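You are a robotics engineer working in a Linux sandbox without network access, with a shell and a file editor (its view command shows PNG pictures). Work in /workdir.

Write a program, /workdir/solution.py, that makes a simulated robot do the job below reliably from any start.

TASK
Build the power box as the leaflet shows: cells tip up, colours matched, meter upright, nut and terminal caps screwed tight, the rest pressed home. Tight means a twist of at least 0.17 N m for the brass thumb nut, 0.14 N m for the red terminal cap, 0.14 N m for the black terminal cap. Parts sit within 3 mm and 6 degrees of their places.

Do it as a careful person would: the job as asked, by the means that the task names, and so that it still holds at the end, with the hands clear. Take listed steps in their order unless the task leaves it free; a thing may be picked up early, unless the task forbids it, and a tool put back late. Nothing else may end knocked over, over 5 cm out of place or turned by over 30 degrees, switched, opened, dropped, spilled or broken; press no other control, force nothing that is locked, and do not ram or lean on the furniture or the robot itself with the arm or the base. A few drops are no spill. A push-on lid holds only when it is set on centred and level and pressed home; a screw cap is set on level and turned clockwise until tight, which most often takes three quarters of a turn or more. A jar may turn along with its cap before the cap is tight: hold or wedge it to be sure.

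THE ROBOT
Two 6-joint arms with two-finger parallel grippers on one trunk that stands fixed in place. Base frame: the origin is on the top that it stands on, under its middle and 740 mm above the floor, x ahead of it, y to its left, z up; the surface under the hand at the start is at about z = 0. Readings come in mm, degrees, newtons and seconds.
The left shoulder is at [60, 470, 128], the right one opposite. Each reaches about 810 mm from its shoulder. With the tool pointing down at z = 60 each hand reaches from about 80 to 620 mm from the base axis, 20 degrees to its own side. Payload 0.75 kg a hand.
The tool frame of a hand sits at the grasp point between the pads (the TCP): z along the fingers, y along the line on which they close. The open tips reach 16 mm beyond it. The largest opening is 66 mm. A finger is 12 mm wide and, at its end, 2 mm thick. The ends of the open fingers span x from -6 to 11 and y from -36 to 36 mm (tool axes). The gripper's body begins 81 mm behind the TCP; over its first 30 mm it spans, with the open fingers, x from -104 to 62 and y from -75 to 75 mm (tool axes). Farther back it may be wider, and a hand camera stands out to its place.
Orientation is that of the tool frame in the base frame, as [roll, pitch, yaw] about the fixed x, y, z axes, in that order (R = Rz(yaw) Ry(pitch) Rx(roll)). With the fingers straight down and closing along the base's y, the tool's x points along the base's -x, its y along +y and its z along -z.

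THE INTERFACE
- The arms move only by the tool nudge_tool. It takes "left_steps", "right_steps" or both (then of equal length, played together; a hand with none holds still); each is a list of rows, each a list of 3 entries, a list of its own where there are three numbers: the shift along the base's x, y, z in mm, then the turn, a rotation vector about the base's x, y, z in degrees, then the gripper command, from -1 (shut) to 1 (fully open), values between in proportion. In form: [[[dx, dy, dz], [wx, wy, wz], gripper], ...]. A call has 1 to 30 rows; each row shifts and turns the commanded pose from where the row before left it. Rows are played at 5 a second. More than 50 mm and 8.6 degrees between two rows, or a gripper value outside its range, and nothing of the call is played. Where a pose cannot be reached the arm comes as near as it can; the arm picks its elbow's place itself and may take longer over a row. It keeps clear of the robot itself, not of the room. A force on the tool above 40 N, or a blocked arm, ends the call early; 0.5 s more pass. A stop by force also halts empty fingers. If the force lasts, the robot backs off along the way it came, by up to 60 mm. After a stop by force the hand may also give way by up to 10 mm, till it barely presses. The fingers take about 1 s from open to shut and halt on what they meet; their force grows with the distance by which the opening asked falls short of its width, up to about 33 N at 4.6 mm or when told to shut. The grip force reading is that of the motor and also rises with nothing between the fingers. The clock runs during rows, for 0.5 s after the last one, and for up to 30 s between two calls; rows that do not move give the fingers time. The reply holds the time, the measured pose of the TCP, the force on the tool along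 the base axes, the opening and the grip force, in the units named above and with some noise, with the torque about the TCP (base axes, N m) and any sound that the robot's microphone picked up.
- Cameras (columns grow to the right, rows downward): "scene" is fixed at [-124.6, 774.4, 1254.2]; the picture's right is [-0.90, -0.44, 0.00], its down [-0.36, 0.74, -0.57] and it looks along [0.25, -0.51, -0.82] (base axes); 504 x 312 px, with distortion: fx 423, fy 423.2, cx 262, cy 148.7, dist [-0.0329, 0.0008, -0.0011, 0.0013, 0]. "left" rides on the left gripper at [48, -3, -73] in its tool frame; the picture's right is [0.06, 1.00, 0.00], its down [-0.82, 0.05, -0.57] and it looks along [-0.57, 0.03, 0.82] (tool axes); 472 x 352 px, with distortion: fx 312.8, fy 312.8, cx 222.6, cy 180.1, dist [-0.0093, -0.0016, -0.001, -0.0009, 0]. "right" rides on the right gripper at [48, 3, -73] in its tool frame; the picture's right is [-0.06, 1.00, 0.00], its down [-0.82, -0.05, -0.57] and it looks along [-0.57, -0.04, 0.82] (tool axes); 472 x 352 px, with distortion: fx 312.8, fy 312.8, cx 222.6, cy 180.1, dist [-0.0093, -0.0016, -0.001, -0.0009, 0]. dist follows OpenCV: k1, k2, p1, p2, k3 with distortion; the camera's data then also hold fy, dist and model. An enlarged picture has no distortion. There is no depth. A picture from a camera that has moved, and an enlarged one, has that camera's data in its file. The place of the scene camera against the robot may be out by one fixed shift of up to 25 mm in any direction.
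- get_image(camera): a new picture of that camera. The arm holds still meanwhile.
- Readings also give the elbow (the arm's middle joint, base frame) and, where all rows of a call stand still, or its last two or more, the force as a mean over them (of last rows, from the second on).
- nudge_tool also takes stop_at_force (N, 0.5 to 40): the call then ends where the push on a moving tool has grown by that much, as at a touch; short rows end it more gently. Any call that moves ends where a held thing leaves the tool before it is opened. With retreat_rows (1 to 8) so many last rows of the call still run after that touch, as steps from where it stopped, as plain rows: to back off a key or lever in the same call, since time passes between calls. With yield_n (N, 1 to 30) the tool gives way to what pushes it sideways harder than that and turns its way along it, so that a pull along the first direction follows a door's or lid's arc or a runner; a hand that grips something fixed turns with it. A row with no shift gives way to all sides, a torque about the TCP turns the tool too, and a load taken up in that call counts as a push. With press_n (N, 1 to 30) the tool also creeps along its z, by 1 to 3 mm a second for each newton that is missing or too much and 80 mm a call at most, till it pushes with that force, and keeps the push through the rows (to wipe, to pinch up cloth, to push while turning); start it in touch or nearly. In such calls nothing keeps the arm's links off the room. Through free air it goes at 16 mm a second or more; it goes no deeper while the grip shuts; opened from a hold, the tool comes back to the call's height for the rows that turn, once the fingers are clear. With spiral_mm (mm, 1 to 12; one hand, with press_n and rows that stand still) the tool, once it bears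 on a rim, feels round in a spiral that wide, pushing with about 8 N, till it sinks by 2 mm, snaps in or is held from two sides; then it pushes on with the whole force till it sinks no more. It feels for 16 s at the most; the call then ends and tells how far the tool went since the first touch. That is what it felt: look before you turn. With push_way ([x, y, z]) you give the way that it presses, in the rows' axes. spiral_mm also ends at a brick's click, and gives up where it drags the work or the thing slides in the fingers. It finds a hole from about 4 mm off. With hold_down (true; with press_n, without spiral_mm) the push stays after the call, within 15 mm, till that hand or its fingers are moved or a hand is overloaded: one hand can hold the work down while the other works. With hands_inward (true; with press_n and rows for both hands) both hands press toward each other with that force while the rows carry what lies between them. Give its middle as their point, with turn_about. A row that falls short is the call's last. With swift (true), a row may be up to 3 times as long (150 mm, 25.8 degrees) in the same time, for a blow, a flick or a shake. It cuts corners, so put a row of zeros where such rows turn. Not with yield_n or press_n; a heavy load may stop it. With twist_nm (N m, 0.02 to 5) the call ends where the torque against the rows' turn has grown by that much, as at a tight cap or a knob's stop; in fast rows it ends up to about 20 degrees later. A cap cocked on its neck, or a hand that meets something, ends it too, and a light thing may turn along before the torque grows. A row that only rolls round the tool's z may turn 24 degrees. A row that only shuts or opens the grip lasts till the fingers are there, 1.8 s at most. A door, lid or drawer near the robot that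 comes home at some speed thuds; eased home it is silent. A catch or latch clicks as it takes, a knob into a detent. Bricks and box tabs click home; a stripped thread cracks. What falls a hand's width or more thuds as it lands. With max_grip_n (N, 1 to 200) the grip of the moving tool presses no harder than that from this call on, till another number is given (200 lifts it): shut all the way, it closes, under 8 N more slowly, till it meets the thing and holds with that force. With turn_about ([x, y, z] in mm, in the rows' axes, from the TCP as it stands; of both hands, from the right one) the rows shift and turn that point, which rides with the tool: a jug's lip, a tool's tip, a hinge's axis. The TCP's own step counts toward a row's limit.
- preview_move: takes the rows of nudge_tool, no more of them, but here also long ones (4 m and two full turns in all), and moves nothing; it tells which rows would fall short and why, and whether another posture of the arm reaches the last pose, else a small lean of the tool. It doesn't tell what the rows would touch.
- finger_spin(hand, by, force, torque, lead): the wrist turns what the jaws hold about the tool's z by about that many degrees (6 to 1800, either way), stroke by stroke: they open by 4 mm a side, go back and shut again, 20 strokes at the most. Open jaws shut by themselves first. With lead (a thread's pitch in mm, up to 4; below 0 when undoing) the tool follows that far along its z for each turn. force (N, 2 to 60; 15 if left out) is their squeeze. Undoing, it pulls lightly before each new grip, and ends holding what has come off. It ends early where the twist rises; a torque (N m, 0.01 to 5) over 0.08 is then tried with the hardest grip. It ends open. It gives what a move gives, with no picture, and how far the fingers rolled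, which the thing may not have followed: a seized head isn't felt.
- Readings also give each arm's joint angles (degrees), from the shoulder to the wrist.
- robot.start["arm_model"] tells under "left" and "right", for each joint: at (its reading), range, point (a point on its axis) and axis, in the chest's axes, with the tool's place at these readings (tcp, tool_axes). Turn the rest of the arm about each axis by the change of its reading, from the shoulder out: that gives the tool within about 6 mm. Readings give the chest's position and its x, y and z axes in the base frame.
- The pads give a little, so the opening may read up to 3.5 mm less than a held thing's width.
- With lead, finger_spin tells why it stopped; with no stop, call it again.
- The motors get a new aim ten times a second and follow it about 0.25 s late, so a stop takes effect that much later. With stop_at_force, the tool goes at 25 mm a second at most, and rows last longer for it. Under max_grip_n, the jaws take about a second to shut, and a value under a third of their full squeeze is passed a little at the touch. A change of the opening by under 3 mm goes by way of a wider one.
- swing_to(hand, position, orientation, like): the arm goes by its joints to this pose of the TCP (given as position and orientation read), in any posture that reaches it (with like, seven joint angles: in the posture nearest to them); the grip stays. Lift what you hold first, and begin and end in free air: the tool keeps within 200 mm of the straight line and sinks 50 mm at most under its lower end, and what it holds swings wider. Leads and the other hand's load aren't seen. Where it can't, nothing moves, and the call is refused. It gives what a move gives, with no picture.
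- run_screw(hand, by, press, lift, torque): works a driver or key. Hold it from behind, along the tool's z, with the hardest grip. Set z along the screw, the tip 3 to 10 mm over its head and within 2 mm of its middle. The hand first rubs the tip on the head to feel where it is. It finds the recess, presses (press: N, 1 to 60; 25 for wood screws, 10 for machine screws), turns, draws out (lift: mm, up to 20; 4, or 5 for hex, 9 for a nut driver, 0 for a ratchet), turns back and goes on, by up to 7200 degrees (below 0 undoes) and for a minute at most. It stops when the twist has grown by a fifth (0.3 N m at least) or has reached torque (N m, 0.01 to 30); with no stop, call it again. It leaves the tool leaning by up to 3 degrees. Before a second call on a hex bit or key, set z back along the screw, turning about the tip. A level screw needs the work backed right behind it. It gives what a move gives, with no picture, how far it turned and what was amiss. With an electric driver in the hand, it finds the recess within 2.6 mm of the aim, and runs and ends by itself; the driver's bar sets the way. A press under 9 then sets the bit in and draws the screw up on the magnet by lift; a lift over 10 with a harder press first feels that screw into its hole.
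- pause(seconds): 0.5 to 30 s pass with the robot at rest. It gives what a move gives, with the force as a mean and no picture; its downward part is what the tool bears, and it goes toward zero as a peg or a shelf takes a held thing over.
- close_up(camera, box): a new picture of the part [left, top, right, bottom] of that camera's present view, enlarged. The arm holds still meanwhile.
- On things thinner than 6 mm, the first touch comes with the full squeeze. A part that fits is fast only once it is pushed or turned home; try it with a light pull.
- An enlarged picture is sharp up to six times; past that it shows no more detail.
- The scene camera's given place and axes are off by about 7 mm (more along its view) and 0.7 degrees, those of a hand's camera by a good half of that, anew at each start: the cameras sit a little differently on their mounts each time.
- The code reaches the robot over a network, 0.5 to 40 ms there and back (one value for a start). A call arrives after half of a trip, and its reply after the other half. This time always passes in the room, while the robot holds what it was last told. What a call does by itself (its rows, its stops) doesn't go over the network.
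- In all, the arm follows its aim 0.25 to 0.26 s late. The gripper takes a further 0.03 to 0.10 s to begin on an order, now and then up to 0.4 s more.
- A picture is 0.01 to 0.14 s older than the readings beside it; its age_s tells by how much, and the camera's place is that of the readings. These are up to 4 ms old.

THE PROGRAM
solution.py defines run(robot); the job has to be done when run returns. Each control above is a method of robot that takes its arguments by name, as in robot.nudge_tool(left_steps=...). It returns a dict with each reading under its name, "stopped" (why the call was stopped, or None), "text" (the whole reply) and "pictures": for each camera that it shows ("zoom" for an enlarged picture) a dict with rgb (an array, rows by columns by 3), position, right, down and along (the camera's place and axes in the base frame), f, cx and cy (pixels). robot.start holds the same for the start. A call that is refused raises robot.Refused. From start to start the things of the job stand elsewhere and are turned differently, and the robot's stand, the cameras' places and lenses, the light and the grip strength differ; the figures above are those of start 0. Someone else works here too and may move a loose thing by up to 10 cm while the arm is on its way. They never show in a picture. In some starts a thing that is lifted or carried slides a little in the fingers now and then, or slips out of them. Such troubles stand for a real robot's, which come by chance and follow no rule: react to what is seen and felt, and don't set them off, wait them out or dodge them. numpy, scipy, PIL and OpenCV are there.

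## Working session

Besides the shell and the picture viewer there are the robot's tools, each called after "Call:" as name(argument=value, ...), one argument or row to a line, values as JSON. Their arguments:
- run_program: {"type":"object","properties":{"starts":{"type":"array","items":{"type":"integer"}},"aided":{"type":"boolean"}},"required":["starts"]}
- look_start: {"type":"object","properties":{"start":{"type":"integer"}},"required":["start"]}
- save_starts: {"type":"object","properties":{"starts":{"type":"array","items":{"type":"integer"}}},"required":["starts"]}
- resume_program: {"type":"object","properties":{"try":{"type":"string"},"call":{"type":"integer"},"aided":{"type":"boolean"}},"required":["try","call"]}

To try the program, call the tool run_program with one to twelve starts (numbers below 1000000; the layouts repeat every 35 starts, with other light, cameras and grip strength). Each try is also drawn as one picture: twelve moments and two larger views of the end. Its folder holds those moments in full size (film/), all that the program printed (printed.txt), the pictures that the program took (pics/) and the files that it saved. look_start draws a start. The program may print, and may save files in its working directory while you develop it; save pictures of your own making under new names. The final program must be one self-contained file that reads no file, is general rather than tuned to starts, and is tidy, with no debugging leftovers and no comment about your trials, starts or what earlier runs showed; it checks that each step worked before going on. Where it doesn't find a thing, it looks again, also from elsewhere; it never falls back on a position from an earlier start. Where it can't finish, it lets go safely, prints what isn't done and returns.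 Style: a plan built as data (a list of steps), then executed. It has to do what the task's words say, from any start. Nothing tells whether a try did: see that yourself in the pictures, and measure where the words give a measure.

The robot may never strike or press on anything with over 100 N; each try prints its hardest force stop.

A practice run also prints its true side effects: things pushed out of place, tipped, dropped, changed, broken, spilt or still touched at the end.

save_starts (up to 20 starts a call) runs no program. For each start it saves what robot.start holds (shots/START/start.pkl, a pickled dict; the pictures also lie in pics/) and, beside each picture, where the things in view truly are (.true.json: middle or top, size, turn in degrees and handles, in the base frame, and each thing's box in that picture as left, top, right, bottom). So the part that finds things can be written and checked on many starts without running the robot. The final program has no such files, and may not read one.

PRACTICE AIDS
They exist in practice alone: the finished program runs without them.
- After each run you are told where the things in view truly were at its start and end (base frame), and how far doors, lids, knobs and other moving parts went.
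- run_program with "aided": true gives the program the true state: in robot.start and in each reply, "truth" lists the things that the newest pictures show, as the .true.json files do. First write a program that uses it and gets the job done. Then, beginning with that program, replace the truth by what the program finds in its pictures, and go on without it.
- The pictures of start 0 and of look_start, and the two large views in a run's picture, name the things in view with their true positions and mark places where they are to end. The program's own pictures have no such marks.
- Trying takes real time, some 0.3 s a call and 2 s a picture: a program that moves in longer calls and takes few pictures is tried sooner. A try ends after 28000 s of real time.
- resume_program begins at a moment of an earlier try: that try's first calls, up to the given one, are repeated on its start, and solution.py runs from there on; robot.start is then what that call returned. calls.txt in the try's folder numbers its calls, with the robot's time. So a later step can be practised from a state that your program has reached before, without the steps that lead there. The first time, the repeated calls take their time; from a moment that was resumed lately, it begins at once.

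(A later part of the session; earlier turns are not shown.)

Call:
run_program(
  starts=[92,94,95,96,97,98,99,100,101,102,103,104],
  aided=true,
)

```text
start 92: the program ran to its end; ended at 1296 s after 1211 calls; force stops 0; side effects: none; picture: runs/028_start92/film.png
truly, at the start (base frame, mm): power box base middle [382.0, -15.0, 53.0], turned -91.0 degrees; battery cell middle [531.0, 271.0, 33.0], turned 106.0 degrees; battery cell middle [572.0, 305.0, 33.0], turned 158.0 degrees; battery cell middle [450.0, 360.0, 33.0], turned -177.0 degrees; battery cell middle [470.0, 168.0, 33.0], turned 64.0 degrees; battery cell middle [89.0, 298.0, 33.0], turned 109.0 degrees; contact plate middle [276.0, -190.0, 14.0], turned -120.0 degrees; brass thumb nut middle [297.0, -439.0, 8.0], turned -7.0 degrees; red fuse middle [215.0, 164.0, 17.0], turned 96.0 degrees; blue fuse middle [335.0, 126.0, 17.0], turned -32.0 degrees; yellow fuse middle [480.0, 75.0, 17.0], turned -58.0 degrees; relay middle [61.0, 115.0, 18.0], turned 54.0 degrees; relay middle [175.0, 221.0, 18.0], turned 16.0 degrees; finned charger middle [203.0, 82.0, 8.0], turned 21.0 degrees; power box hood middle [457.0, -345.0, 68.0], turned -12.0 degrees; volt meter middle [463.0, -162.0, 13.0], turned 100.0 degrees
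truly, at the end (base frame, mm): power box base middle [382.0, -16.0, 53.0], turned -91.0 degrees; battery cell middle [409.0, 9.0, 52.0], turned 25.0 degrees; battery cell middle [410.0, 61.0, 52.0], turned 135.0 degrees; battery cell middle [356.0, 62.0, 52.0], turned 70.0 degrees; battery cell middle [356.0, 9.0, 52.0], turned 56.0 degrees; battery cell middle [355.0, 36.0, 52.0], turned 74.0 degrees; battery cell middle [410.0, 35.0, 52.0], turned -171.0 degrees; contact plate middle [382.0, 35.0, 89.0], turned -90.0 degrees; brass thumb nut middle [383.0, 35.0, 100.0], turned -41.0 degrees; red fuse middle [354.0, -21.0, 38.0], turned 89.0 degrees; blue fuse middle [354.0, -42.0, 39.0], turned -90.0 degrees; yellow fuse middle [355.0, -63.0, 38.0], turned -90.0 degrees; relay middle [408.0, -27.0, 40.0], turned 0.0 degrees; relay middle [407.0, -60.0, 40.0], turned -1.0 degrees; finned charger middle [138.0, -247.0, 33.0], turned -60.0 degrees; power box hood middle [457.0, -345.0, 68.0], turned -12.0 degrees
capped

start 94: the program ran to its end; ended at 1303 s after 1208 calls; force stops 0; side effects: none; picture: runs/028_start94/film.png
truly, at the start (base frame, mm): power box base middle [340.0, 33.0, 53.0], turned -95.0 degrees; battery cell middle [189.0, 455.0, 33.0], turned -9.0 degrees; battery cell middle [471.0, 191.0, 33.0], turned 82.0 degrees; battery cell middle [341.0, 457.0, 33.0], turned 176.0 degrees; battery cell middle [440.0, 61.0, 33.0], turned -50.0 degrees; battery cell middle [480.0, 312.0, 33.0], turned 17.0 degrees; battery cell middle [434.0, 359.0, 38.0], turned 94.0 degrees; contact plate middle [296.0, -145.0, 14.0], turned -126.0 degrees; brass thumb nut middle [215.0, -229.0, 8.0], turned -29.0 degrees; red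 fuse middle [469.0, 141.0, 17.0], turned 60.0 degrees; blue fuse middle [376.0, 170.0, 17.0], turned 88.0 degrees; yellow fuse middle [248.0, 340.0, 22.0], turned -107.0 degrees; relay middle [174.0, 38.0, 18.0], turned -98.0 degrees; relay middle [129.0, 266.0, 18.0], turned 166.0 degrees; power box hood middle [500.0, -311.0, 68.0], turned -19.0 degrees; volt meter middle [117.0, -102.0, 13.0], turned 69.0 degrees
truly, at the end (base frame, mm): power box base middle [340.0, 33.0, 53.0], turned -96.0 degrees; battery cell middle [320.0, 112.0, 52.0], turned 40.0 degrees; battery cell middle [374.0, 108.0, 52.0], turned 123.0 degrees; battery cell middle [318.0, 87.0, 52.0], turned -6.0 degrees; battery cell middle [316.0, 60.0, 52.0], turned 53.0 degrees; contact plate middle [345.0, 84.0, 89.0], turned 85.0 degrees; red fuse middle [312.0, 30.0, 38.0], turned 84.0 degrees; blue fuse middle [310.0, 9.0, 38.0], turned 85.0 degrees; power box hood middle [340.0, 33.0, 80.0], turned -96.0 degrees; volt meter middle [360.0, -43.0, 115.0], turned -96.0 degrees; charging outlet middle [305.0, -38.0, 115.0], turned -96.0 degrees; switch knob middle [336.0, -3.0, 125.0], turned -80.0 degrees; red terminal cap middle [317.0, 106.0, 129.0], turned -114.0 degrees; black terminal cap middle [376.0, 100.0, 129.0], turned 73.0 degrees; charcoal cartridge middle [355.0, 525.0, 22.0], turned -90.0 degrees; funnel lid middle [450.0, 475.0, 14.0], turned -90.0 degrees

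start 95: the program ran to its end; ended at 1227 s after 1083 calls; force stops 0; side effects: none; picture: runs/028_start95/film.png
truly, at the start (base frame, mm): power box base middle [355.0, 35.0, 53.0], turned -89.0 degrees; battery cell middle [203.0, 67.0, 33.0], turned 23.0 degrees; battery cell middle [118.0, 292.0, 33.0], turned -64.0 degrees; battery cell middle [486.0, 302.0, 33.0], turned -165.0 degrees; battery cell middle [474.0, 245.0, 33.0], turned -96.0 degrees; battery cell middle [406.0, 398.0, 33.0], turned -40.0 degrees; contact plate middle [281.0, -149.0, 14.0], turned -106.0 degrees; brass thumb nut middle [428.0, -106.0, 8.0], turned -8.0 degrees; blue fuse middle [325.0, 255.0, 22.0], turned -67.0 degrees; yellow fuse middle [480.0, 92.0, 17.0], turned 1.0 degrees; relay middle [259.0, 34.0, 18.0], turned -15.0 degrees; relay middle [153.0, 162.0, 18.0], turned -128.0 degrees; finned charger middle [278.0, 440.0, 8.0], turned -147.0 degrees; power box hood middle [417.0, -256.0, 68.0], turned -85.0 degrees; volt meter middle [191.0, 3.0, 13.0], turned 80.0 degrees; charging outlet middle [601.0, -207.0, 13.0], turned 173.0 degrees
truly, at the end (base frame, mm): power box base middle [354.0, 37.0, 53.0], turned -89.0 degrees; battery cell middle [326.0, 87.0, 52.0], turned -98.0 degrees; battery cell middle [380.0, 114.0, 52.0], turned -81.0 degrees; battery cell middle [325.0, 114.0, 52.0], turned -140.0 degrees; brass thumb nut middle [353.0, 88.0, 100.0], turned -143.0 degrees; blue fuse middle [327.0, 9.0, 38.0], turned -89.0 degrees; yellow fuse middle [327.0, -12.0, 38.0], turned -89.0 degrees; finned charger middle [355.0, -43.0, 49.0], turned 91.0 degrees; power box hood middle [354.0, 37.0, 80.0], turned -89.0 degrees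; volt meter middle [383.0, -37.0, 115.0], turned -90.0 degrees; charging outlet middle [327.0, -38.0, 115.0], turned -89.0 degrees; switch knob middle [354.0, 1.0, 125.0], turned 140.0 degrees; red terminal cap middle [323.0, 106.0, 129.0], turned 119.0 degrees; black terminal cap middle [383.0, 107.0, 129.0], turned 52.0 degrees; charcoal cartridge middle [355.0, 525.0, 22.0], turned -90.0 degrees; funnel lid middle [450.0, 475.0, 14.0], turned -90.0 degrees

start 96: the program ran to its end; ended at 1353 s after 1143 calls; force stops 0; side effects: none; picture: runs/028_start96/film.png
truly, at the start (base frame, mm): power box base middle [342.0, -34.0, 53.0], turned -158.0 degrees; battery cell middle [130.0, 365.0, 33.0], turned -2.0 degrees; battery cell middle [473.0, 273.0, 9.0], turned -90.0 degrees; battery cell middle [383.0, 103.0, 33.0], turned 118.0 degrees; battery cell middle [104.0, -53.0, 33.0], turned 141.0 degrees; battery cell middle [180.0, 21.0, 33.0], turned -33.0 degrees; contact plate middle [284.0, -251.0, 14.0], turned -114.0 degrees; brass thumb nut middle [204.0, -193.0, 8.0], turned 17.0 degrees; red fuse middle [146.0, 114.0, 17.0], turned 52.0 degrees; blue fuse middle [134.0, 257.0, 17.0], turned 174.0 degrees; yellow fuse middle [129.0, 65.0, 17.0], turned -63.0 degrees; relay middle [322.0, 389.0, 18.0], turned 172.0 degrees; relay middle [485.0, 151.0, 13.0], turned -75.0 degrees; finned charger middle [211.0, 209.0, 8.0], turned 145.0 degrees; power box hood middle [423.0, -263.0, 68.0], turned -85.0 degrees; volt meter middle [238.0, -369.0, 13.0], turned -14.0 degrees
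truly, at the end (base frame, mm): power box base middle [342.0, -36.0, 53.0], turned -159.0 degrees; battery cell middle [356.0, -2.0, 52.0], turned 37.0 degrees; battery cell middle [423.0, -33.0, 52.0], turned 97.0 degrees; battery cell middle [399.0, -42.0, 52.0], turned 134.0 degrees; contact plate middle [389.0, -18.0, 89.0], turned -159.0 degrees; relay middle [310.0, -76.0, 40.0], turned -69.0 degrees; finned charger middle [267.0, -65.0, 49.0], turned 22.0 degrees; power box hood middle [342.0, -36.0, 80.0], turned -159.0 degrees; volt meter middle [283.0, -89.0, 115.0], turned -158.0 degrees; charging outlet middle [263.0, -37.0, 115.0], turned -158.0 degrees; switch knob middle [308.0, -49.0, 125.0], turned -71.0 degrees; red terminal cap middle [396.0, 18.0, 129.0], turned 8.0 degrees; black terminal cap middle [418.0, -38.0, 129.0], turned -5.0 degrees; charcoal cartridge middle [355.0, 475.0, 22.0], turned -90.0 degrees; funnel lid middle [450.0, 425.0, 14.0], turned -90.0 degrees; gravel cartridge middle [260.0, 475.0, 22.0], turned -90.0 degrees

start 97: the program ran to its end; ended at 1103 s after 1003 calls; force stops 0; side effects: none; picture: runs/028_start97/film.png
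truly, at the start (base frame, mm): power box base middle [225.0, -20.0, 53.0], turned 78.0 degrees; battery cell middle [161.0, 215.0, 33.0], turned -137.0 degrees; battery cell middle [379.0, 16.0, 33.0], turned -47.0 degrees; battery cell middle [458.0, 71.0, 33.0], turned -123.0 degrees; battery cell middle [153.0, 273.0, 33.0], turned 46.0 degrees; battery cell middle [310.0, 231.0, 38.0], turned 166.0 degrees; battery cell middle [349.0, -27.0, 33.0], turned 50.0 degrees; contact plate middle [251.0, -225.0, 14.0], turned -89.0 degrees; brass thumb nut middle [289.0, -376.0, 8.0], turned -176.0 degrees; red fuse middle [175.0, 255.0, 5.0], turned -69.0 degrees; blue fuse middle [261.0, 386.0, 17.0], turned 12.0 degrees; yellow fuse middle [223.0, 214.0, 17.0], turned 179.0 degrees; relay middle [433.0, -74.0, 18.0], turned 10.0 degrees; relay middle [482.0, 21.0, 18.0], turned -163.0 degrees; finned charger middle [544.0, 331.0, 8.0], turned 118.0 degrees; power box hood middle [435.0, -260.0, 68.0], turned -90.0 degrees
truly, at the end (base frame, mm): power box base middle [225.0, -20.0, 53.0], turned 78.0 degrees; finned charger middle [241.0, 58.0, 49.0], turned 78.0 degrees; power box hood middle [225.0, -20.0, 80.0], turned 79.0 degrees; volt meter middle [212.0, 58.0, 115.0], turned 79.0 degrees; charging outlet middle [267.0, 47.0, 115.0], turned 79.0 degrees; switch knob middle [232.0, 15.0, 125.0], turned -157.0 degrees; red terminal cap middle [241.0, -95.0, 129.0], turned -33.0 degrees; black terminal cap middle [182.0, -83.0, 129.0], turned -24.0 degrees; charcoal cartridge middle [355.0, 475.0, 22.0], turned -90.0 degrees; gravel cartridge middle [260.0, 475.0, 22.0], turned -90.0 degrees; thumb nut middle [455.0, 505.0, 8.0], turned -90.0 degrees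; sand cartridge middle [355.0, 565.0, 22.0], turned -90.0 degrees; steel cup middle [260.0, 565.0, 26.0], turned -90.0 degrees; thumb nut middle [455.0, 570.0, 8.0], turned -90.0 degrees; funnel lid middle [562.0, 393.0, 14.0], turned -83.0 degrees; parts holder middle [376.0, 217.0, 10.0], turned -99.0 degrees

start 98: the program ran to its end; ended at 1428 s after 1259 calls; force stops 0; side effects: none; picture: runs/028_start98/film.png
truly, at the start (base frame, mm): power box base middle [295.0, 40.0, 53.0], turned -90.0 degrees; battery cell middle [388.0, 56.0, 33.0], turned 52.0 degrees; battery cell middle [47.0, 92.0, 33.0], turned -167.0 degrees; battery cell middle [310.0, 459.0, 33.0], turned -59.0 degrees; battery cell middle [374.0, 181.0, 33.0], turned 23.0 degrees; battery cell middle [119.0, 2.0, 33.0], turned -127.0 degrees; battery cell middle [171.0, 14.0, 33.0], turned -160.0 degrees; contact plate middle [253.0, -129.0, 14.0], turned -93.0 degrees; brass thumb nut middle [18.0, -137.0, 8.0], turned -48.0 degrees; red fuse middle [386.0, 395.0, 22.0], turned 57.0 degrees; blue fuse middle [389.0, 134.0, 17.0], turned 167.0 degrees; yellow fuse middle [210.0, 56.0, 17.0], turned -6.0 degrees; relay middle [403.0, 2.0, 18.0], turned 17.0 degrees; relay middle [153.0, 342.0, 18.0], turned -161.0 degrees; finned charger middle [178.0, 256.0, 11.0], turned 1.0 degrees; power box hood middle [416.0, -299.0, 68.0], turned 106.0 degrees
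truly, at the end (base frame, mm): power box base middle [294.0, 42.0, 53.0], turned -89.0 degrees; battery cell middle [320.0, 68.0, 52.0], turned -7.0 degrees; battery cell middle [267.0, 67.0, 52.0], turned 12.0 degrees; blue fuse middle [267.0, 15.0, 38.0], turned -89.0 degrees; relay middle [320.0, -1.0, 40.0], turned 1.0 degrees; power box hood middle [294.0, 42.0, 80.0], turned -89.0 degrees; volt meter middle [323.0, -31.0, 115.0], turned -89.0 degrees; charging outlet middle [267.0, -32.0, 115.0], turned -89.0 degrees; switch knob middle [295.0, 6.0, 125.0], turned 98.0 degrees; red terminal cap middle [263.0, 112.0, 129.0], turned 10.0 degrees; black terminal cap middle [323.0, 113.0, 129.0], turned 31.0 degrees; funnel lid middle [400.0, 475.0, 14.0], turned -90.0 degrees; charcoal cartridge middle [305.0, 525.0, 22.0], turned -90.0 degrees; thumb nut middle [405.0, 555.0, 8.0], turned -90.0 degrees; parts holder middle [302.0, 307.0, 10.0], turned -89.0 degrees; gravel cartridge middle [210.0, 525.0, 22.0], turned -90.0 degrees

start 99: the program ran to its end; ended at 1191 s after 1173 calls; force stops 0; side effects: none; picture: runs/028_start99/film.png
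truly, at the start (base frame, mm): power box base middle [217.0, -83.0, 53.0], turned -23.0 degrees; battery cell middle [243.0, 306.0, 33.0], turned 146.0 degrees; battery cell middle [201.0, 49.0, 33.0], turned 146.0 degrees; battery cell middle [468.0, 90.0, 33.0], turned -25.0 degrees; battery cell middle [387.0, 228.0, 38.0], turned -146.0 degrees; battery cell middle [305.0, 303.0, 33.0], turned 141.0 degrees; battery cell middle [398.0, -37.0, 33.0], turned 47.0 degrees; contact plate middle [261.0, -241.0, 14.0], turned -78.0 degrees; brass thumb nut middle [295.0, -406.0, 8.0], turned 73.0 degrees; red fuse middle [112.0, 49.0, 17.0], turned 60.0 degrees; blue fuse middle [485.0, 202.0, 17.0], turned -58.0 degrees; yellow fuse middle [226.0, 266.0, 6.0], turned 131.0 degrees; relay middle [444.0, -84.0, 18.0], turned -115.0 degrees; relay middle [509.0, 288.0, 18.0], turned -74.0 degrees; finned charger middle [417.0, 75.0, 31.0], turned 6.0 degrees; power box hood middle [444.0, -384.0, 68.0], turned 13.0 degrees
truly, at the end (base frame, mm): power box base middle [217.0, -84.0, 53.0], turned -22.0 degrees; battery cell middle [136.0, -79.0, 52.0], turned 119.0 degrees; battery cell middle [179.0, -39.0, 52.0], turned 99.0 degrees; battery cell middle [204.0, -49.0, 52.0], turned -57.0 degrees; battery cell middle [184.0, -99.0, 52.0], turned -143.0 degrees; battery cell middle [159.0, -89.0, 52.0], turned 55.0 degrees; battery cell middle [156.0, -30.0, 52.0], turned 176.0 degrees; contact plate middle [170.0, -65.0, 89.0], turned -22.0 degrees; brass thumb nut middle [170.0, -64.0, 100.0], turned 128.0 degrees; red fuse middle [212.0, -111.0, 38.0], turned -22.0 degrees; blue fuse middle [232.0, -118.0, 38.0], turned 158.0 degrees; yellow fuse middle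 [251.0, -127.0, 38.0], turned -23.0 degrees; relay middle [267.0, -76.0, 41.0], turned 157.0 degrees; relay middle [237.0, -64.0, 40.0], turned -112.0 degrees; finned charger middle [417.0, 75.0, 31.0], turned 6.0 degrees; power box hood middle [444.0, -384.0, 68.0], turned 13.0 degrees
capped

start 100: the program ran to its end; ended at 1300 s after 1121 calls; force stops 0; side effects: none; picture: runs/028_start100/film.png
truly, at the start (base frame, mm): power box base middle [353.0, -130.0, 53.0], turned -164.0 degrees; battery cell middle [489.0, 155.0, 33.0], turned 162.0 degrees; battery cell middle [353.0, 53.0, 38.0], turned -28.0 degrees; battery cell middle [125.0, 139.0, 33.0], turned -122.0 degrees; battery cell middle [212.0, 287.0, 33.0], turned 42.0 degrees; battery cell middle [166.0, 249.0, 33.0], turned 177.0 degrees; battery cell middle [350.0, 289.0, 33.0], turned 77.0 degrees; contact plate middle [264.0, -281.0, 14.0], turned -84.0 degrees; brass thumb nut middle [135.0, -259.0, 8.0], turned 6.0 degrees; red fuse middle [385.0, 112.0, 22.0], turned -108.0 degrees; blue fuse middle [302.0, 283.0, 17.0], turned -107.0 degrees; yellow fuse middle [109.0, 180.0, 17.0], turned -90.0 degrees; relay middle [465.0, 93.0, 18.0], turned 65.0 degrees; relay middle [366.0, 3.0, 18.0], turned 69.0 degrees; finned charger middle [145.0, -72.0, 8.0], turned -121.0 degrees; power box hood middle [460.0, -516.0, 68.0], turned -154.0 degrees
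truly, at the end (base frame, mm): power box base middle [352.0, -135.0, 53.0], turned -166.0 degrees; battery cell middle [433.0, -143.0, 52.0], turned 142.0 degrees; battery cell middle [420.0, -91.0, 52.0], turned -112.0 degrees; battery cell middle [370.0, -103.0, 52.0], turned -123.0 degrees; red fuse middle [340.0, -111.0, 38.0], turned -167.0 degrees; relay middle [315.0, -171.0, 40.0], turned 13.0 degrees; relay middle [347.0, -163.0, 40.0], turned 13.0 degrees; finned charger middle [274.0, -153.0, 49.0], turned -167.0 degrees; power box hood middle [352.0, -135.0, 80.0], turned -167.0 degrees; volt meter middle [286.0, -179.0, 115.0], turned -166.0 degrees; charging outlet middle [273.0, -125.0, 115.0], turned 14.0 degrees; switch knob middle [317.0, -143.0, 125.0], turned -28.0 degrees; red terminal cap middle [413.0, -90.0, 129.0], turned 44.0 degrees; black terminal cap middle [427.0, -148.0, 129.0], turned -85.0 degrees; sand cartridge middle [355.0, 465.0, 22.0], turned -90.0 degrees; charcoal cartridge middle [355.0, 375.0, 22.0], turned -90.0 degrees

start 101: the program ran to its end; ended at 1112 s after 975 calls; force stops 0; side effects: none; picture: runs/028_start101/film.png
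truly, at the start (base frame, mm): power box base middle [327.0, 77.0, 53.0], turned -93.0 degrees; battery cell middle [96.0, 227.0, 33.0], turned 64.0 degrees; battery cell middle [228.0, -44.0, 33.0], turned -85.0 degrees; battery cell middle [432.0, 216.0, 9.0], turned -92.0 degrees; battery cell middle [267.0, 359.0, 38.0], turned -26.0 degrees; battery cell middle [429.0, 170.0, 33.0], turned -64.0 degrees; contact plate middle [129.0, -122.0, 14.0], turned -127.0 degrees; brass thumb nut middle [90.0, 44.0, 8.0], turned -161.0 degrees; red fuse middle [144.0, 305.0, 17.0], turned -87.0 degrees; blue fuse middle [74.0, 169.0, 17.0], turned 7.0 degrees; yellow fuse middle [160.0, 170.0, 17.0], turned -60.0 degrees; relay middle [229.0, 157.0, 18.0], turned -160.0 degrees; relay middle [121.0, 105.0, 18.0], turned 112.0 degrees; finned charger middle [460.0, 328.0, 8.0], turned -82.0 degrees; power box hood middle [391.0, -214.0, 68.0], turned -91.0 degrees; volt meter middle [127.0, -301.0, 13.0], turned 44.0 degrees
truly, at the end (base frame, mm): power box base middle [326.0, 78.0, 53.0], turned -93.0 degrees; battery cell middle [303.0, 156.0, 52.0], turned 36.0 degrees; battery cell middle [357.0, 154.0, 52.0], turned -70.0 degrees; battery cell middle [300.0, 104.0, 52.0], turned -65.0 degrees; battery cell middle [354.0, 102.0, 52.0], turned 52.0 degrees; battery cell middle [302.0, 130.0, 52.0], turned -14.0 degrees; contact plate middle [328.0, 129.0, 89.0], turned -93.0 degrees; red fuse middle [299.0, 73.0, 38.0], turned -93.0 degrees; blue fuse middle [298.0, 52.0, 38.0], turned 87.0 degrees; yellow fuse middle [297.0, 31.0, 38.0], turned -92.0 degrees; relay middle [350.0, 32.0, 40.0], turned 178.0 degrees; finned charger middle [323.0, -2.0, 49.0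], turned -93.0 degrees; power box hood middle [326.0, 78.0, 80.0], turned -93.0 degrees; volt meter middle [351.0, 2.0, 115.0], turned -93.0 degrees; charging outlet middle [295.0, 5.0, 115.0], turned -93.0 degrees; switch knob middle [325.0, 42.0, 125.0], turned -65.0 degrees

start 102: the program ran to its end; ended at 1217 s after 1105 calls; force stops 0; side effects: none; picture: runs/028_start102/film.png
truly, at the start (base frame, mm): power box base middle [345.0, 40.0, 53.0], turned -90.0 degrees; battery cell middle [192.0, 62.0, 33.0], turned 11.0 degrees; battery cell middle [130.0, 183.0, 33.0], turned -148.0 degrees; battery cell middle [210.0, 312.0, 33.0], turned -159.0 degrees; battery cell middle [434.0, 284.0, 38.0], turned -10.0 degrees; battery cell middle [370.0, 244.0, 38.0], turned 64.0 degrees; battery cell middle [309.0, 447.0, 33.0], turned -131.0 degrees; contact plate middle [238.0, -164.0, 14.0], turned -121.0 degrees; brass thumb nut middle [282.0, -247.0, 8.0], turned -8.0 degrees; red fuse middle [528.0, 419.0, 17.0], turned -10.0 degrees; blue fuse middle [249.0, 54.0, 17.0], turned 159.0 degrees; yellow fuse middle [88.0, 349.0, 17.0], turned 173.0 degrees; relay middle [496.0, 354.0, 18.0], turned 128.0 degrees; relay middle [218.0, 143.0, 18.0], turned -64.0 degrees; finned charger middle [463.0, 157.0, 8.0], turned -141.0 degrees; power box hood middle [400.0, -235.0, 68.0], turned -85.0 degrees
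truly, at the end (base frame, mm): power box base middle [343.0, 41.0, 53.0], turned -90.0 degrees; battery cell middle [316.0, 119.0, 52.0], turned 123.0 degrees; battery cell middle [370.0, 67.0, 52.0], turned 59.0 degrees; battery cell middle [316.0, 66.0, 52.0], turned 42.0 degrees; battery cell middle [316.0, 93.0, 52.0], turned -125.0 degrees; red fuse middle [316.0, 35.0, 38.0], turned -90.0 degrees; blue fuse middle [317.0, 14.0, 39.0], turned 91.0 degrees; yellow fuse middle [316.0, -7.0, 38.0], turned 90.0 degrees; relay middle [370.0, -2.0, 42.0], turned 0.0 degrees; finned charger middle [343.0, -39.0, 49.0], turned -89.0 degrees; power box hood middle [343.0, 41.0, 80.0], turned -90.0 degrees; volt meter middle [372.0, -32.0, 115.0], turned -89.0 degrees; charging outlet middle [316.0, -33.0, 115.0], turned 90.0 degrees; switch knob middle [343.0, 5.0, 125.0], turned 177.0 degrees; red terminal cap middle [313.0, 111.0, 129.0], turned 102.0 degrees; black terminal cap middle [373.0, 112.0, 129.0], turned -60.0 degrees

start 103: the program ran to its end; ended at 1245 s after 1208 calls; force stops 0; side effects: none; picture: runs/028_start103/film.png
truly, at the start (base frame, mm): power box base middle [325.0, 9.0, 53.0], turned -92.0 degrees; battery cell middle [322.0, 369.0, 33.0], turned 4.0 degrees; battery cell middle [176.0, 134.0, 33.0], turned 155.0 degrees; battery cell middle [164.0, -84.0, 33.0], turned -159.0 degrees; battery cell middle [136.0, 267.0, 33.0], turned -46.0 degrees; battery cell middle [523.0, 288.0, 33.0], turned 160.0 degrees; battery cell middle [231.0, 72.0, 33.0], turned -18.0 degrees; contact plate middle [290.0, -242.0, 14.0], turned -89.0 degrees; brass thumb nut middle [315.0, -355.0, 8.0], turned -173.0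 degrees; red fuse middle [472.0, 244.0, 17.0], turned -11.0 degrees; blue fuse middle [183.0, 253.0, 17.0], turned 157.0 degrees; yellow fuse middle [476.0, 354.0, 17.0], turned -158.0 degrees; relay middle [111.0, -79.0, 18.0], turned -25.0 degrees; relay middle [362.0, -141.0, 18.0], turned -134.0 degrees; finned charger middle [448.0, 86.0, 8.0], turned -34.0 degrees; power box hood middle [521.0, -323.0, 68.0], turned -68.0 degrees
truly, at the end (base frame, mm): power box base middle [325.0, 8.0, 53.0], turned -92.0 degrees; battery cell middle [354.0, 85.0, 52.0], turned -23.0 degrees; battery cell middle [353.0, 58.0, 52.0], turned -132.0 degrees; battery cell middle [299.0, 34.0, 52.0], turned 7.0 degrees; battery cell middle [352.0, 33.0, 52.0], turned -106.0 degrees; battery cell middle [299.0, 61.0, 52.0], turned 166.0 degrees; battery cell middle [300.0, 86.0, 52.0], turned -57.0 degrees; contact plate middle [326.0, 59.0, 89.0], turned -91.0 degrees; brass thumb nut middle [326.0, 59.0, 100.0], turned 145.0 degrees; red fuse middle [298.0, 3.0, 38.0], turned 88.0 degrees; blue fuse middle [296.0, -18.0, 38.0], turned 89.0 degrees; yellow fuse middle [296.0, -39.0, 38.0], turned 88.0 degrees; relay middle [350.0, -4.0, 40.0], turned -2.0 degrees; relay middle [350.0, -37.0, 40.0], turned -92.0 degrees; finned charger middle [322.0, -72.0, 49.0], turned -91.0 degrees; power box hood middle [518.0, -322.0, 68.0], turned -68.0 degrees
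capped

start 104: the program ran to its end; ended at 1228 s after 1023 calls; force stops 0; side effects: none; picture: runs/028_start104/film.png
truly, at the start (base frame, mm): power box base middle [295.0, 40.0, 53.0], turned -90.0 degrees; battery cell middle [143.0, 373.0, 33.0], turned -163.0 degrees; battery cell middle [399.0, 140.0, 33.0], turned 91.0 degrees; battery cell middle [483.0, 420.0, 33.0], turned -41.0 degrees; battery cell middle [282.0, 173.0, 33.0], turned -173.0 degrees; battery cell middle [393.0, 102.0, 33.0], turned -116.0 degrees; battery cell middle [192.0, 417.0, 33.0], turned -82.0 degrees; contact plate middle [114.0, -124.0, 14.0], turned -67.0 degrees; brass thumb nut middle [191.0, -190.0, 8.0], turned 99.0 degrees; red fuse middle [213.0, 203.0, 22.0], turned -174.0 degrees; blue fuse middle [101.0, 194.0, 17.0], turned 89.0 degrees; yellow fuse middle [321.0, 428.0, 17.0], turned -23.0 degrees; relay middle [383.0, 299.0, 23.0], turned 31.0 degrees; relay middle [174.0, 137.0, 18.0], turned 72.0 degrees; finned charger middle [433.0, 292.0, 8.0], turned 171.0 degrees; power box hood middle [496.0, -335.0, 68.0], turned -61.0 degrees
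truly, at the end (base frame, mm): power box base middle [295.0, 40.0, 53.0], turned -90.0 degrees; battery cell middle [268.0, 65.0, 52.0], turned 68.0 degrees; battery cell middle [322.0, 91.0, 52.0], turned -41.0 degrees; battery cell middle [322.0, 65.0, 52.0], turned -163.0 degrees; yellow fuse middle [268.0, -8.0, 38.0], turned -90.0 degrees; relay middle [321.0, -4.0, 40.0], turned 0.0 degrees; finned charger middle [295.0, -40.0, 49.0], turned -90.0 degrees; power box hood middle [295.0, 40.0, 80.0], turned -90.0 degrees; volt meter middle [323.0, -34.0, 115.0], turned -91.0 degrees; charging outlet middle [267.0, -34.0, 115.0], turned 91.0 degrees; switch knob middle [295.0, 4.0, 125.0], turned -109.0 degrees; red terminal cap middle [265.0, 110.0, 129.0], turned -38.0 degrees; black terminal cap middle [325.0, 110.0, 129.0], turned -17.0 degrees; funnel lid middle [400.0, 475.0, 14.0], turned -90.0 degrees; charcoal cartridge middle [305.0, 525.0, 22.0], turned -90.0 degrees; thumb nut middle [405.0, 555.0, 8.0], turned -90.0 degrees
```

```bash
cd /workdir && ./st 028 2>&1 | cut -c1-1100; grep -h CRASH runs/028*/log.txt | head
```

```text
028_start100: ?| cel@180 Pt| cel@230 tt| cel@269 Pt| cel@313 tt| cel@362 t| cel@394 t| pla@429 t| nut@455 twwwwwww| redf@555 t| bluf@593 t| yelf@625 t| rel@655 t| rel@687 t| cha@727 Pt| hoo@786 tp| kno@821 t(pop)pp| out@864 t| met@894 t| redc@927 t(pop)wwwwwp| blac@1007 t(pop)wwwwwpp end@1121
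028_start101: ?| cel@117 t| cel@149 t| cel@177 t| cel@205 t| cel@247 t| cel@286 Pt| pla@343 t| nut@371 twwwwwww| redf@453 t| bluf@480 t| yelf@511 t| rel@538 t| rel@573 t| cha@601 Pt| hoo@645 tp| kno@684 t| out@714 tp| met@752 t| redc@780 (pop)twwwwwp| blac@863 t(pop)wwwwwpp end@975
028_start102: ?| cel@200 tt| cel@257 t| cel@288 t| cel@324 t| cel@356 t| cel@393 t| pla@428 t| nut@457 twwwwwww| redf@540 t| bluf@566 t| yelf@592 t| rel@620 t| rel@647 t| cha@685 Pt| hoo@732 tp| kno@772 ttt| out@822 t(pop)p| met@859 t| redc@885 t(pop)wwwwwp| blac@976 tttt(pop)wwwwwpp end@1105
028_start103: ?| cel@167 t| cel@204 t| cel@235 t| cel@264 t| cel@295 t| cel@329 [343:cell slipped out of the fi]?t| pla@395 t| nut@426 ttwwwwwww| redf@527 t| bluf@563 t| yelf@598 t| rel@630 t| rel@660 t| cha@688 PPt| hoo@753 [762:hood slipped out of the fi]?[775:hood is not where it was s]?[790:hood is not where it was s]?[885:hood is not where it was s]???CAPPED end@1208
028_start104: ?| cel@118 t| cel@153 t| cel@188 t| cel@224 tp| cel@271 t| cel@303 t| pla@337 t| nut@367 twwwwwww| redf@470 t| bluf@509 t| yelf@538 t| rel@562 t| rel@597 t| cha@638 Pt| hoo@688 tp| kno@730 t(pop)p| out@763 t| met@791 t| redc@822 t(pop)wwwwwp| blac@917 t(pop)wwwwwpp end@1023
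028_start92: ?| cel@135 t| cel@171 t| cel@214 t| cel@247 t| cel@287 [295:cell slipped out of the fi]?t| cel@348 t| pla@384 [392:plate slipped out of the f]?t| nut@459 twwwwwww| redf@572 t| bluf@608 t| yelf@645 t| rel@677 t| rel@713 Pt| cha@760 P[786:charger is not where it wa]?[805:charger is not where it wa]?P[834:charger is not where it wa]??CAPPED end@1211
028_start94: ?| cel@185 t| cel@223 t| cel@253 t| cel@288 t| cel@321 tt| cel@359 t| pla@394 [402:plate slipped out of the f]?t| nut@442 twwwwwww| redf@540 t| bluf@565 t| yelf@599 t| rel@634 t| rel@670 t| cha@704 Pt| hoo@751 tp| kno@793 [795:knob is not where it was s]?t(pop)p| out@850 tt| met@894 tp| redc@932 ttttttww(pop)wwwp| blac@1087 ttt(pop)wwwwwpp end@1208
028_start95: ?| cel@113 t| cel@143 t| cel@173 t| cel@202 t| cel@237 t| cel@276 t| pla@315 t| nut@343 tttttwwwwwwww| redf@498 t| bluf@532 t| yelf@572 t| rel@597 t| rel@631 t| cha@663 Ptp| hoo@734 tp| kno@773 t| out@801 t| met@827 t| redc@856 t(pop)wwwwwp| blac@950 tt(pop)wwwwwpp end@1083
028_start96: ?| cel@176 t| cel@210 t| cel@245 t| cel@273 t| cel@301 tpC| cel@355 Pt| pla@414 t| nut@440 [448:nut is not where it was se]?twwwwwww| redf@562 t| bluf@597 t| yelf@626 t| rel@655 Pt| rel@702 Pt| cha@759 Pt| hoo@818 tp| kno@853 tt| out@902 t| met@925 t| redc@956 t(pop)wwwwwp| blac@1043 t(pop)wwwwwpp end@1143
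028_start97: ?| cel@146 t| cel@189 t| cel@219 t| cel@257 t| cel@282 t| cel@315 t| pla@349 t| nut@374 twwwwwww| redf@460 Pt| bluf@502 t| yelf@528 t| rel@553 t| rel@585 t| cha@615 Pt| hoo@659 tp| kno@696 t(pop)p| out@745 tp| met@783 t| redc@807 t(pop)wwwwwp| blac@893 tt(pop)wwwwwpp end@1003
028_start98: ?| cel@227 tpC| cel@280 t| cel@311 tpC| cel@365 tpC| cel@413 t| cel@452 t| pla@487 t| nut@517 twwwwwww| redf@615 t| bluf@650 t| yelf@680 t| rel@718 t| rel@754 t| cha@787 Pt| hoo@837 tp| kno@888 ttttttttt| out@1010 t| met@1043 t| redc@1067 t(pop)wwwwwp| blac@1151 tt(pop)wwwwwpp end@1259
028_start99: ?| cel@208 t| cel@240 t| cel@275 t| cel@313 t| cel@347 t| cel@382 t| pla@418 t| nut@447 ttwwwwwww| redf@549 t| bluf@575 t| yelf@606 Pt| rel@657 t| rel@693 t| cha@721 [728:charger is not where it wa]??[957:charger is not where it wa]?CAPPED end@1173
```

```bash
cd /workdir && sed -n 120,230p src/j_find.py; Q=1 W=250 X='travel' ./rng 028_103 753 900 | head -40
```

```text
    best, rivals = dict(sorted(matches, key=lambda entry: entry[1][0])), Counter()
    for (rank, _, _), (score, doubt, T) in sorted(best.items(), key=lambda entry: -entry[1][0]):
        yield score - 0.05 * rivals[rank] - 0.005 * sum(rivals.values()), doubt, kind, T
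        rivals[rank] += 1


def examine(charts, kind, T, others, reach=4.0, uneven=False):
    """Fits a part of this kind near a pose and scores how well its paints and edges agree.
    Seen from several sides, it may also lie askew or at another height."""
    views, shape, matches = [chart.view for chart in charts], kind.shape, []
    tilt = 3 if uneven or np.abs(T[2, :3]).max() < 0.996 else 1
    trials = [(slid(views[0], shape, T, far, others)[0], spread((8 + reach, 8 + reach, 0.7 * tilt), (tilt, tilt, 12)), 0.0)
              for far in np.arange(reach, 0, -5)]
    if len(views) > 1:
        ray = views[0].camera[:3, 3] - apply(T, shape.middle)
        start = max((shift(*ray * rise / ray[2]) @ trials[0][0] for rise in range(-12, 25, 4)), key=lambda raised: sum(
            chart.match(shape, raised, 2).score + slid(chart.view, shape, raised, 3, others)[1] for chart in charts[1:]))
        trials += [(moved(start, shape.middle, np.array([0, 0, 0, *lean, 0])), spread(15, 15), 0.04)
                   for lean in ((0, 0), (18, 0), (-18, 0), (0, 18), (0, -18))]
    for start, prior, doubt in trials:
        found = fit(views, shape, T, prior, others, reaches=(14, 10, 6, 3) if doubt else (10, 6, 3), start=start, pitch=5)
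        if kind.dial and found.score > 0.2:
            found = fit(views, shape, dialled(views[0], kind, found.T), prior, others, reaches=(5, 3), pitch=5)
        edges = found.score if len(views) == 1 else np.mean(
            [fit([view], shape, found.T, spread(0.5, 0.3), others, reaches=(5, 3), pitch=5).score for view in views])
        paints, share = np.mean([chart.match(shape, found.T, 0)[1:] for chart in charts], 0)
        DBG.setdefault("alt", []).append((kind.name, found.T, paints, edges, share))  #DBG
        sunk = max(0.0, -4 - apply(found.T, shape.creases(10)[:, :3])[:, 2].min())
        matches.append(Match(found.T, 0.4 * paints + 0.6 * edges - doubt - sunk / 60, share))
    return max(matches, key=lambda match: match.score)


def fine_print(rgb):
    """The small detail of a picture of a face, which outlasts shadows and glare."""
    tones = tone(cv2.GaussianBlur(rgb, (0, 0), 1.4))
    return np.clip((tones - cv2.GaussianBlur(tones, (0, 0), 4)) * np.float32([1, 2, 1]), -0.3, 0.3) * (norm(FACE) < 14.5)[..., None]


@functools.lru_cache
def dial_marks(kind):
    """The points of a dial's face, the turns that it may have, and its fine print after each."""
    face = np.dstack([FACE, np.full(FACE.shape[:2], kind.shape.high[2])]).reshape(-1, 3)
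    marks = fine_print(kind.dial.colours[kind.dial.cast(1e4 * EZ, face - 1e4 * EZ)[1].reshape(FACE.shape[:2])])
    turns = [rz(turn - kind.period / 2) for turn in range(0, kind.period, 2)]
    return face, turns, np.array([sample(marks, 2 * (FACE[3:-3, 3:-3] @ R[:2, :2] - FACE[0, 0])) for R in turns])


def dialled(view, kind, T):
    """The pose of a round part, turned till the marks on its face lie where the view shows them."""
    face, turns, marks = dial_marks(kind)
    pixels = view.project(apply(T, face))
    seen = fine_print(sample(view.smooth, pixels.reshape(FACE.shape))) * view.shows(pixels).reshape(*FACE.shape[:2], 1)
    windows = np.lib.stride_tricks.sliding_window_view(seen, marks.shape[1:]).reshape(-1, marks[0].size)
    return T @ pose(turns[(windows @ marks.reshape(len(marks), -1).T).max(0).argmax()])


def identify(bench, charts, kinds, patch, others):
    """The part and pose that best explain a patch of the first chart; None if there is none."""
    floors = bench.floors(charts[0].view, patch.pixel)
    options = sorted((guess for kind in kinds for guess in guesses(charts, kind, patch, [*kind.perches, *floors])),
                     key=lambda guess: -guess[0])
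    things = []
    for score, doubt, kind, T in options[:min(6 * len(kinds), 11)]:
        if score > max(0.3, options[0][0] - 0.33):
            found = examine(charts, kind, T, others, uneven=bench.uneven(T[:3, 3]))
            things.append(Thing(kind, found.T, found.score * (0.45 + 0.55 * found.share) - doubt))
    return max(things, key=lambda thing: thing.score, default=None)


def leads(chart, kinds):
    """The patches that lie on the table and could be parts of these kinds, each with the kinds that suit it."""
    found = []
    for colours in sorted({colours for kind in kinds for colours in kind.marks}, key=lambda colours: (BLACK in colours, -len(colours))):
        for patch in chart.patches(colours):
            place = chart.view.on_level(patch.pixel, 20)
            suited = [kind for kind in kinds if colours in kind.marks and 0.06 < patch.area / kind.shape.radius ** 2 < 3.5
                      and (patch.area > 6000 if kind.shape.radius > 100 else not patch.cut)]
            around = chart.at(square(patch.pixel, 6, (20 + patch.area ** 0.5) * chart.view.scale(place) / 6))
            foreign = np.sum(~GROUND[around] & (around != UNSEEN))
            if suited and foreign < max(3 * GROUND[around].sum(), 0.2 * around.size) and norm(TABLE - place).min() < 150:
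                found.append((patch, suited))
    return found


def clash(a, b):
    """Whether two things claim the same place."""
    margin = 4 if a.kind in SMALL and b.kind in SMALL else 20 * (a.kind is b.kind)
    return any(p.shape.distance(apply(inv(p.T), [q.middle]))[0] < margin for p, q in ((a, b), (b, a))
               if (p.shape is TRAY) == (q.shape is TRAY))


def spot_base(chart):
    """The base, told by its row of red, blue and yellow sockets; None where it does not show."""
    reds, blues, yellows = ([chart.view.on_level(patch.pixel, 34) for patch in chart.patches([colour]) if 60 < patch.area < 1800]
                            for colour in (RED, BLUE, YELLOW))
    matches = [chart.match(BASE, pose(rz(heading(yellow - red) + turn), blue) @ shift(-27, 27, -34), 10)
               for red, blue, yellow in itertools.product(reds, blues, yellows)
               if 28 < norm(yellow - red) < 58 and norm((red + yellow) / 2 - blue) < 10 for turn in range(-20, 21, 5)]
    best = max((m for m in matches if m.score > 0.6 and m.share > 0.4), key=lambda m: m.score, default=None)
    return best and best.T


753 ===== 14 hood
753 route knob 32 [('right', '[330.6 -402.1 21.8 | 177.4 9.9 -171.6]', '[325.9 -28.8 137.9 | 180.0 9.3 -121.9]')]
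753 route knob 37 [('right', '[330.6 -402.1 21.8 | 177.4 9.9 -171.6]', '[325.9 -28.8 137.9 | 180.0 9.3 -121.9]')]
753 route outlet 37 [('right', '[457.5 -10.3 32.6 | -179.7 19.5 -156.8]', '[296.5 -67.4 134.1 | -179.8 18.2 -76.8]')]
753 route outlet 58 [('right', '[459.1 -11.7 35.5 | -178.4 17.8 -66.4]', '[294.4 -66.9 137.0 | 179.8 18.2 -167.0]')]
753 route meter 33 [('right', '[122.5 -190.3 29.6 | -177.9 -10.6 -76.5]', '[352.1 -72.5 133.5 | 179.9 -9.2 88.1]')]
753 route meter 41 [('right', '[122.6 -191.0 32.9 | -177.9 -5.6 -76.3]', '[352.1 -71.8 136.8 | 179.9 -4.2 88.1]')]
753 route red cap 40 [('left', '[64.8 -153.9 22.8 | -179.8 17.7 87.4]', '[298.5 78.4 140.7 | 179.7 17.9 118.0]')]
753 route red cap 45 [('left', '[64.8 -153.9 22.8 | -179.8 17.7 87.4]', '[298.5 78.4 140.7 | 179.7 17.9 118.0]')]
753 route black cap 35 [('left', '[182.5 -31.9 21.4 | -179.8 8.6 97.5]', '[359.3 74.9 140.9 | 179.8 8.9 118.1]')]
753 route black cap 40 [('left', '[182.7 -31.8 21.4 | -179.9 8.6 112.5]', '[359.5 75.0 140.9 | 179.7 8.9 133.1]')]
753 route hood 42 [('right', '[518.9 -323.5 138.1 | -179.6 18.4 -157.7]', '[325.6 6.6 150.5 | 179.7 18.1 178.0]')]
755 sight view 310 0.66 101 [-0.56 0.29 0.23 -0.3 -0.09 0.06] [326.5 7.4 0.5 | 0.2 -0.1 -91.8]
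757 locate hood view 311 0.6 0.46 known 0.53 best hood 0.66 [ 0.28 -1.03 1.33 0.08 0.3 0.1 ] [521.0 -324.5 1.2 | 0.1 -0.1 -67.7]
760 between view 312 0.56 0.33 [-0.33 0.29 0.06 0.07 -0.03 0.06]
761 gripped 11.7 of 12
762 > r{23} [ 521.18 -305.69 261.38] F [17.4 6. 6.4] M [0.01, 0.32, -0.01] w 0.0 20.4 STOP stopped in row 8 (right hand): the held thing left the tool; the commanded pose is now the measured one stopped in row 8 (right hand): the held thing left the 
762 TROUBLE the hood slipped out of the fingers 
771 survey 2 ['tray 0.73 341,239', 'red cap 0.82 64,-154', 'outlet 0.85 458,-9', 'wider nut 0.68 455,501', 'wider nut 0.69 455,566', 'knob 0.76 329,-401', 'meter 0.68 124,-194', 'black cap 0.63 182,-31', 'hood 0.56 517,-321']
771 route knob 32 [('right', '[330.6 -402.1 21.8 | 177.4 9.9 -171.6]', '[325.2 -27.8 138.3 | -179.8 9.1 -121.8]')]
771 route knob 37 [('right', '[330.6 -402.1 21.8 | 177.4 9.9 -171.6]', '[325.2 -27.8 138.3 | -179.8 9.1 -121.8]')]
771 route outlet 37 [('right', '[457.5 -10.3 32.6 | -179.7 19.5 -156.8]', '[295.9 -66.5 134.7 | -179.8 17.9 -76.8]')]
771 route outlet 58 [('right', '[459.1 -11.7 35.5 | -178.4 17.8 -66.4]', '[293.7 -66.0 137.5 | -179.9 18.2 -166.8]')]
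771 route meter 33 [('right', '[122.5 -190.3 29.6 | -177.9 -10.6 -76.5]', '[351.5 -71.5 134.2 | 179.8 -8.9 88.2]')]
771 route meter 41 [('right', '[122.6 -191.0 32.9 | -177.9 -5.6 -76.3]', '[351.5 -70.8 137.5 | 179.8 -3.9 88.2]')]
771 route red cap 40 [('left', '[64.8 -153.9 22.8 | -179.8 17.7 87.4]', '[297.7 79.3 140.6 | 179.8 18.2 118.1]')]
771 route red cap 45 [('left', '[64.8 -153.9 22.8 | -179.8 17.7 87.4]', '[297.7 79.3 140.6 | 179.8 18.2 118.1]')]
771 route black cap 35 [('left', '[182.5 -31.9 21.4 | -179.8 8.6 97.5]', '[358.5 75.9 140.8 | 179.8 9.2 118.1]')]
771 route black cap 40 [('left', '[182.7 -31.8 21.4 | -179.9 8.6 112.5]', '[358.7 76.0 140.8 | 179.9 9.2 133.2]')]
771 route hood 42 [('right', '[516.1 -322.4 137.8 | -179.9 18.5 -158.6]', '[324.9 7.6 150.7 | -179.9 18.2 178.2]')]
773 sight view 320 0.71 127 [-0.07 -0.06 -0.08 -0.01 0.02 0.01] [326.4 7.3 0.4 | 0.2 -0.1 -91.8]
775 STUDY hood view 321 0.59 0.46 known 0.56 best hood 0.42 [ 0. -1.46 1.6 -0.12 0.26 0.15] [518.1 -323.4 1.2 | 0.3 -0.1 -68.5]
775 TROUBLE the hood is not where it was seen 
786 survey 3 ['tray 0.73 341,239', 'red cap 0.82 64,-154', 'outlet 0.85 458,-9', 'wider nut 0.68 455,501', 'wider nut 0.69 455,566', 'knob 0.76 329,-401', 'meter 0.68 124,-194', 'black cap 0.63 182,-31', 'hood 0.51 517,-322']
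786 route knob 32 [('right', '[330.6 -402.1 21.8 | 177.4 9.9 -171.6]', '[325.2 -27.9 138.2 | -179.8 9.1 -121.8]')]
786 route knob 37 [('right', '[330.6 -402.1 21.8 | 177.4 9.9 -171.6]', '[325.2 -27.9 138.2 | -179.8 9.1 -121.8]')]
786 route outlet 37 [('right', '[457.5 -10.3 32.6 | -179.7 19.5 -156.8]', '[295.8 -66.6 134.6 | -179.8 17.9 -76.8]')]
786 route outlet 58 [('right', '[459.1 -11.7 35.5 | -178.4 17.8 -66.4]', '[293.7 -66.0 137.5 | -179.9 18.2 -166.8]')]
786 route meter 33 [('right', '[122.5 -190.3 29.6 | -177.9 -10.6 -76.5]', '[351.5 -71.6 134.1 | 179.8 -8.9 88.2]')]
786 route meter 41 [('right', '[122.6 -191.0 32.9 | -177.9 -5.6 -76.3]', '[351.5 -70.8 137.4 | 179.8 -3.9 88.2]')]
```

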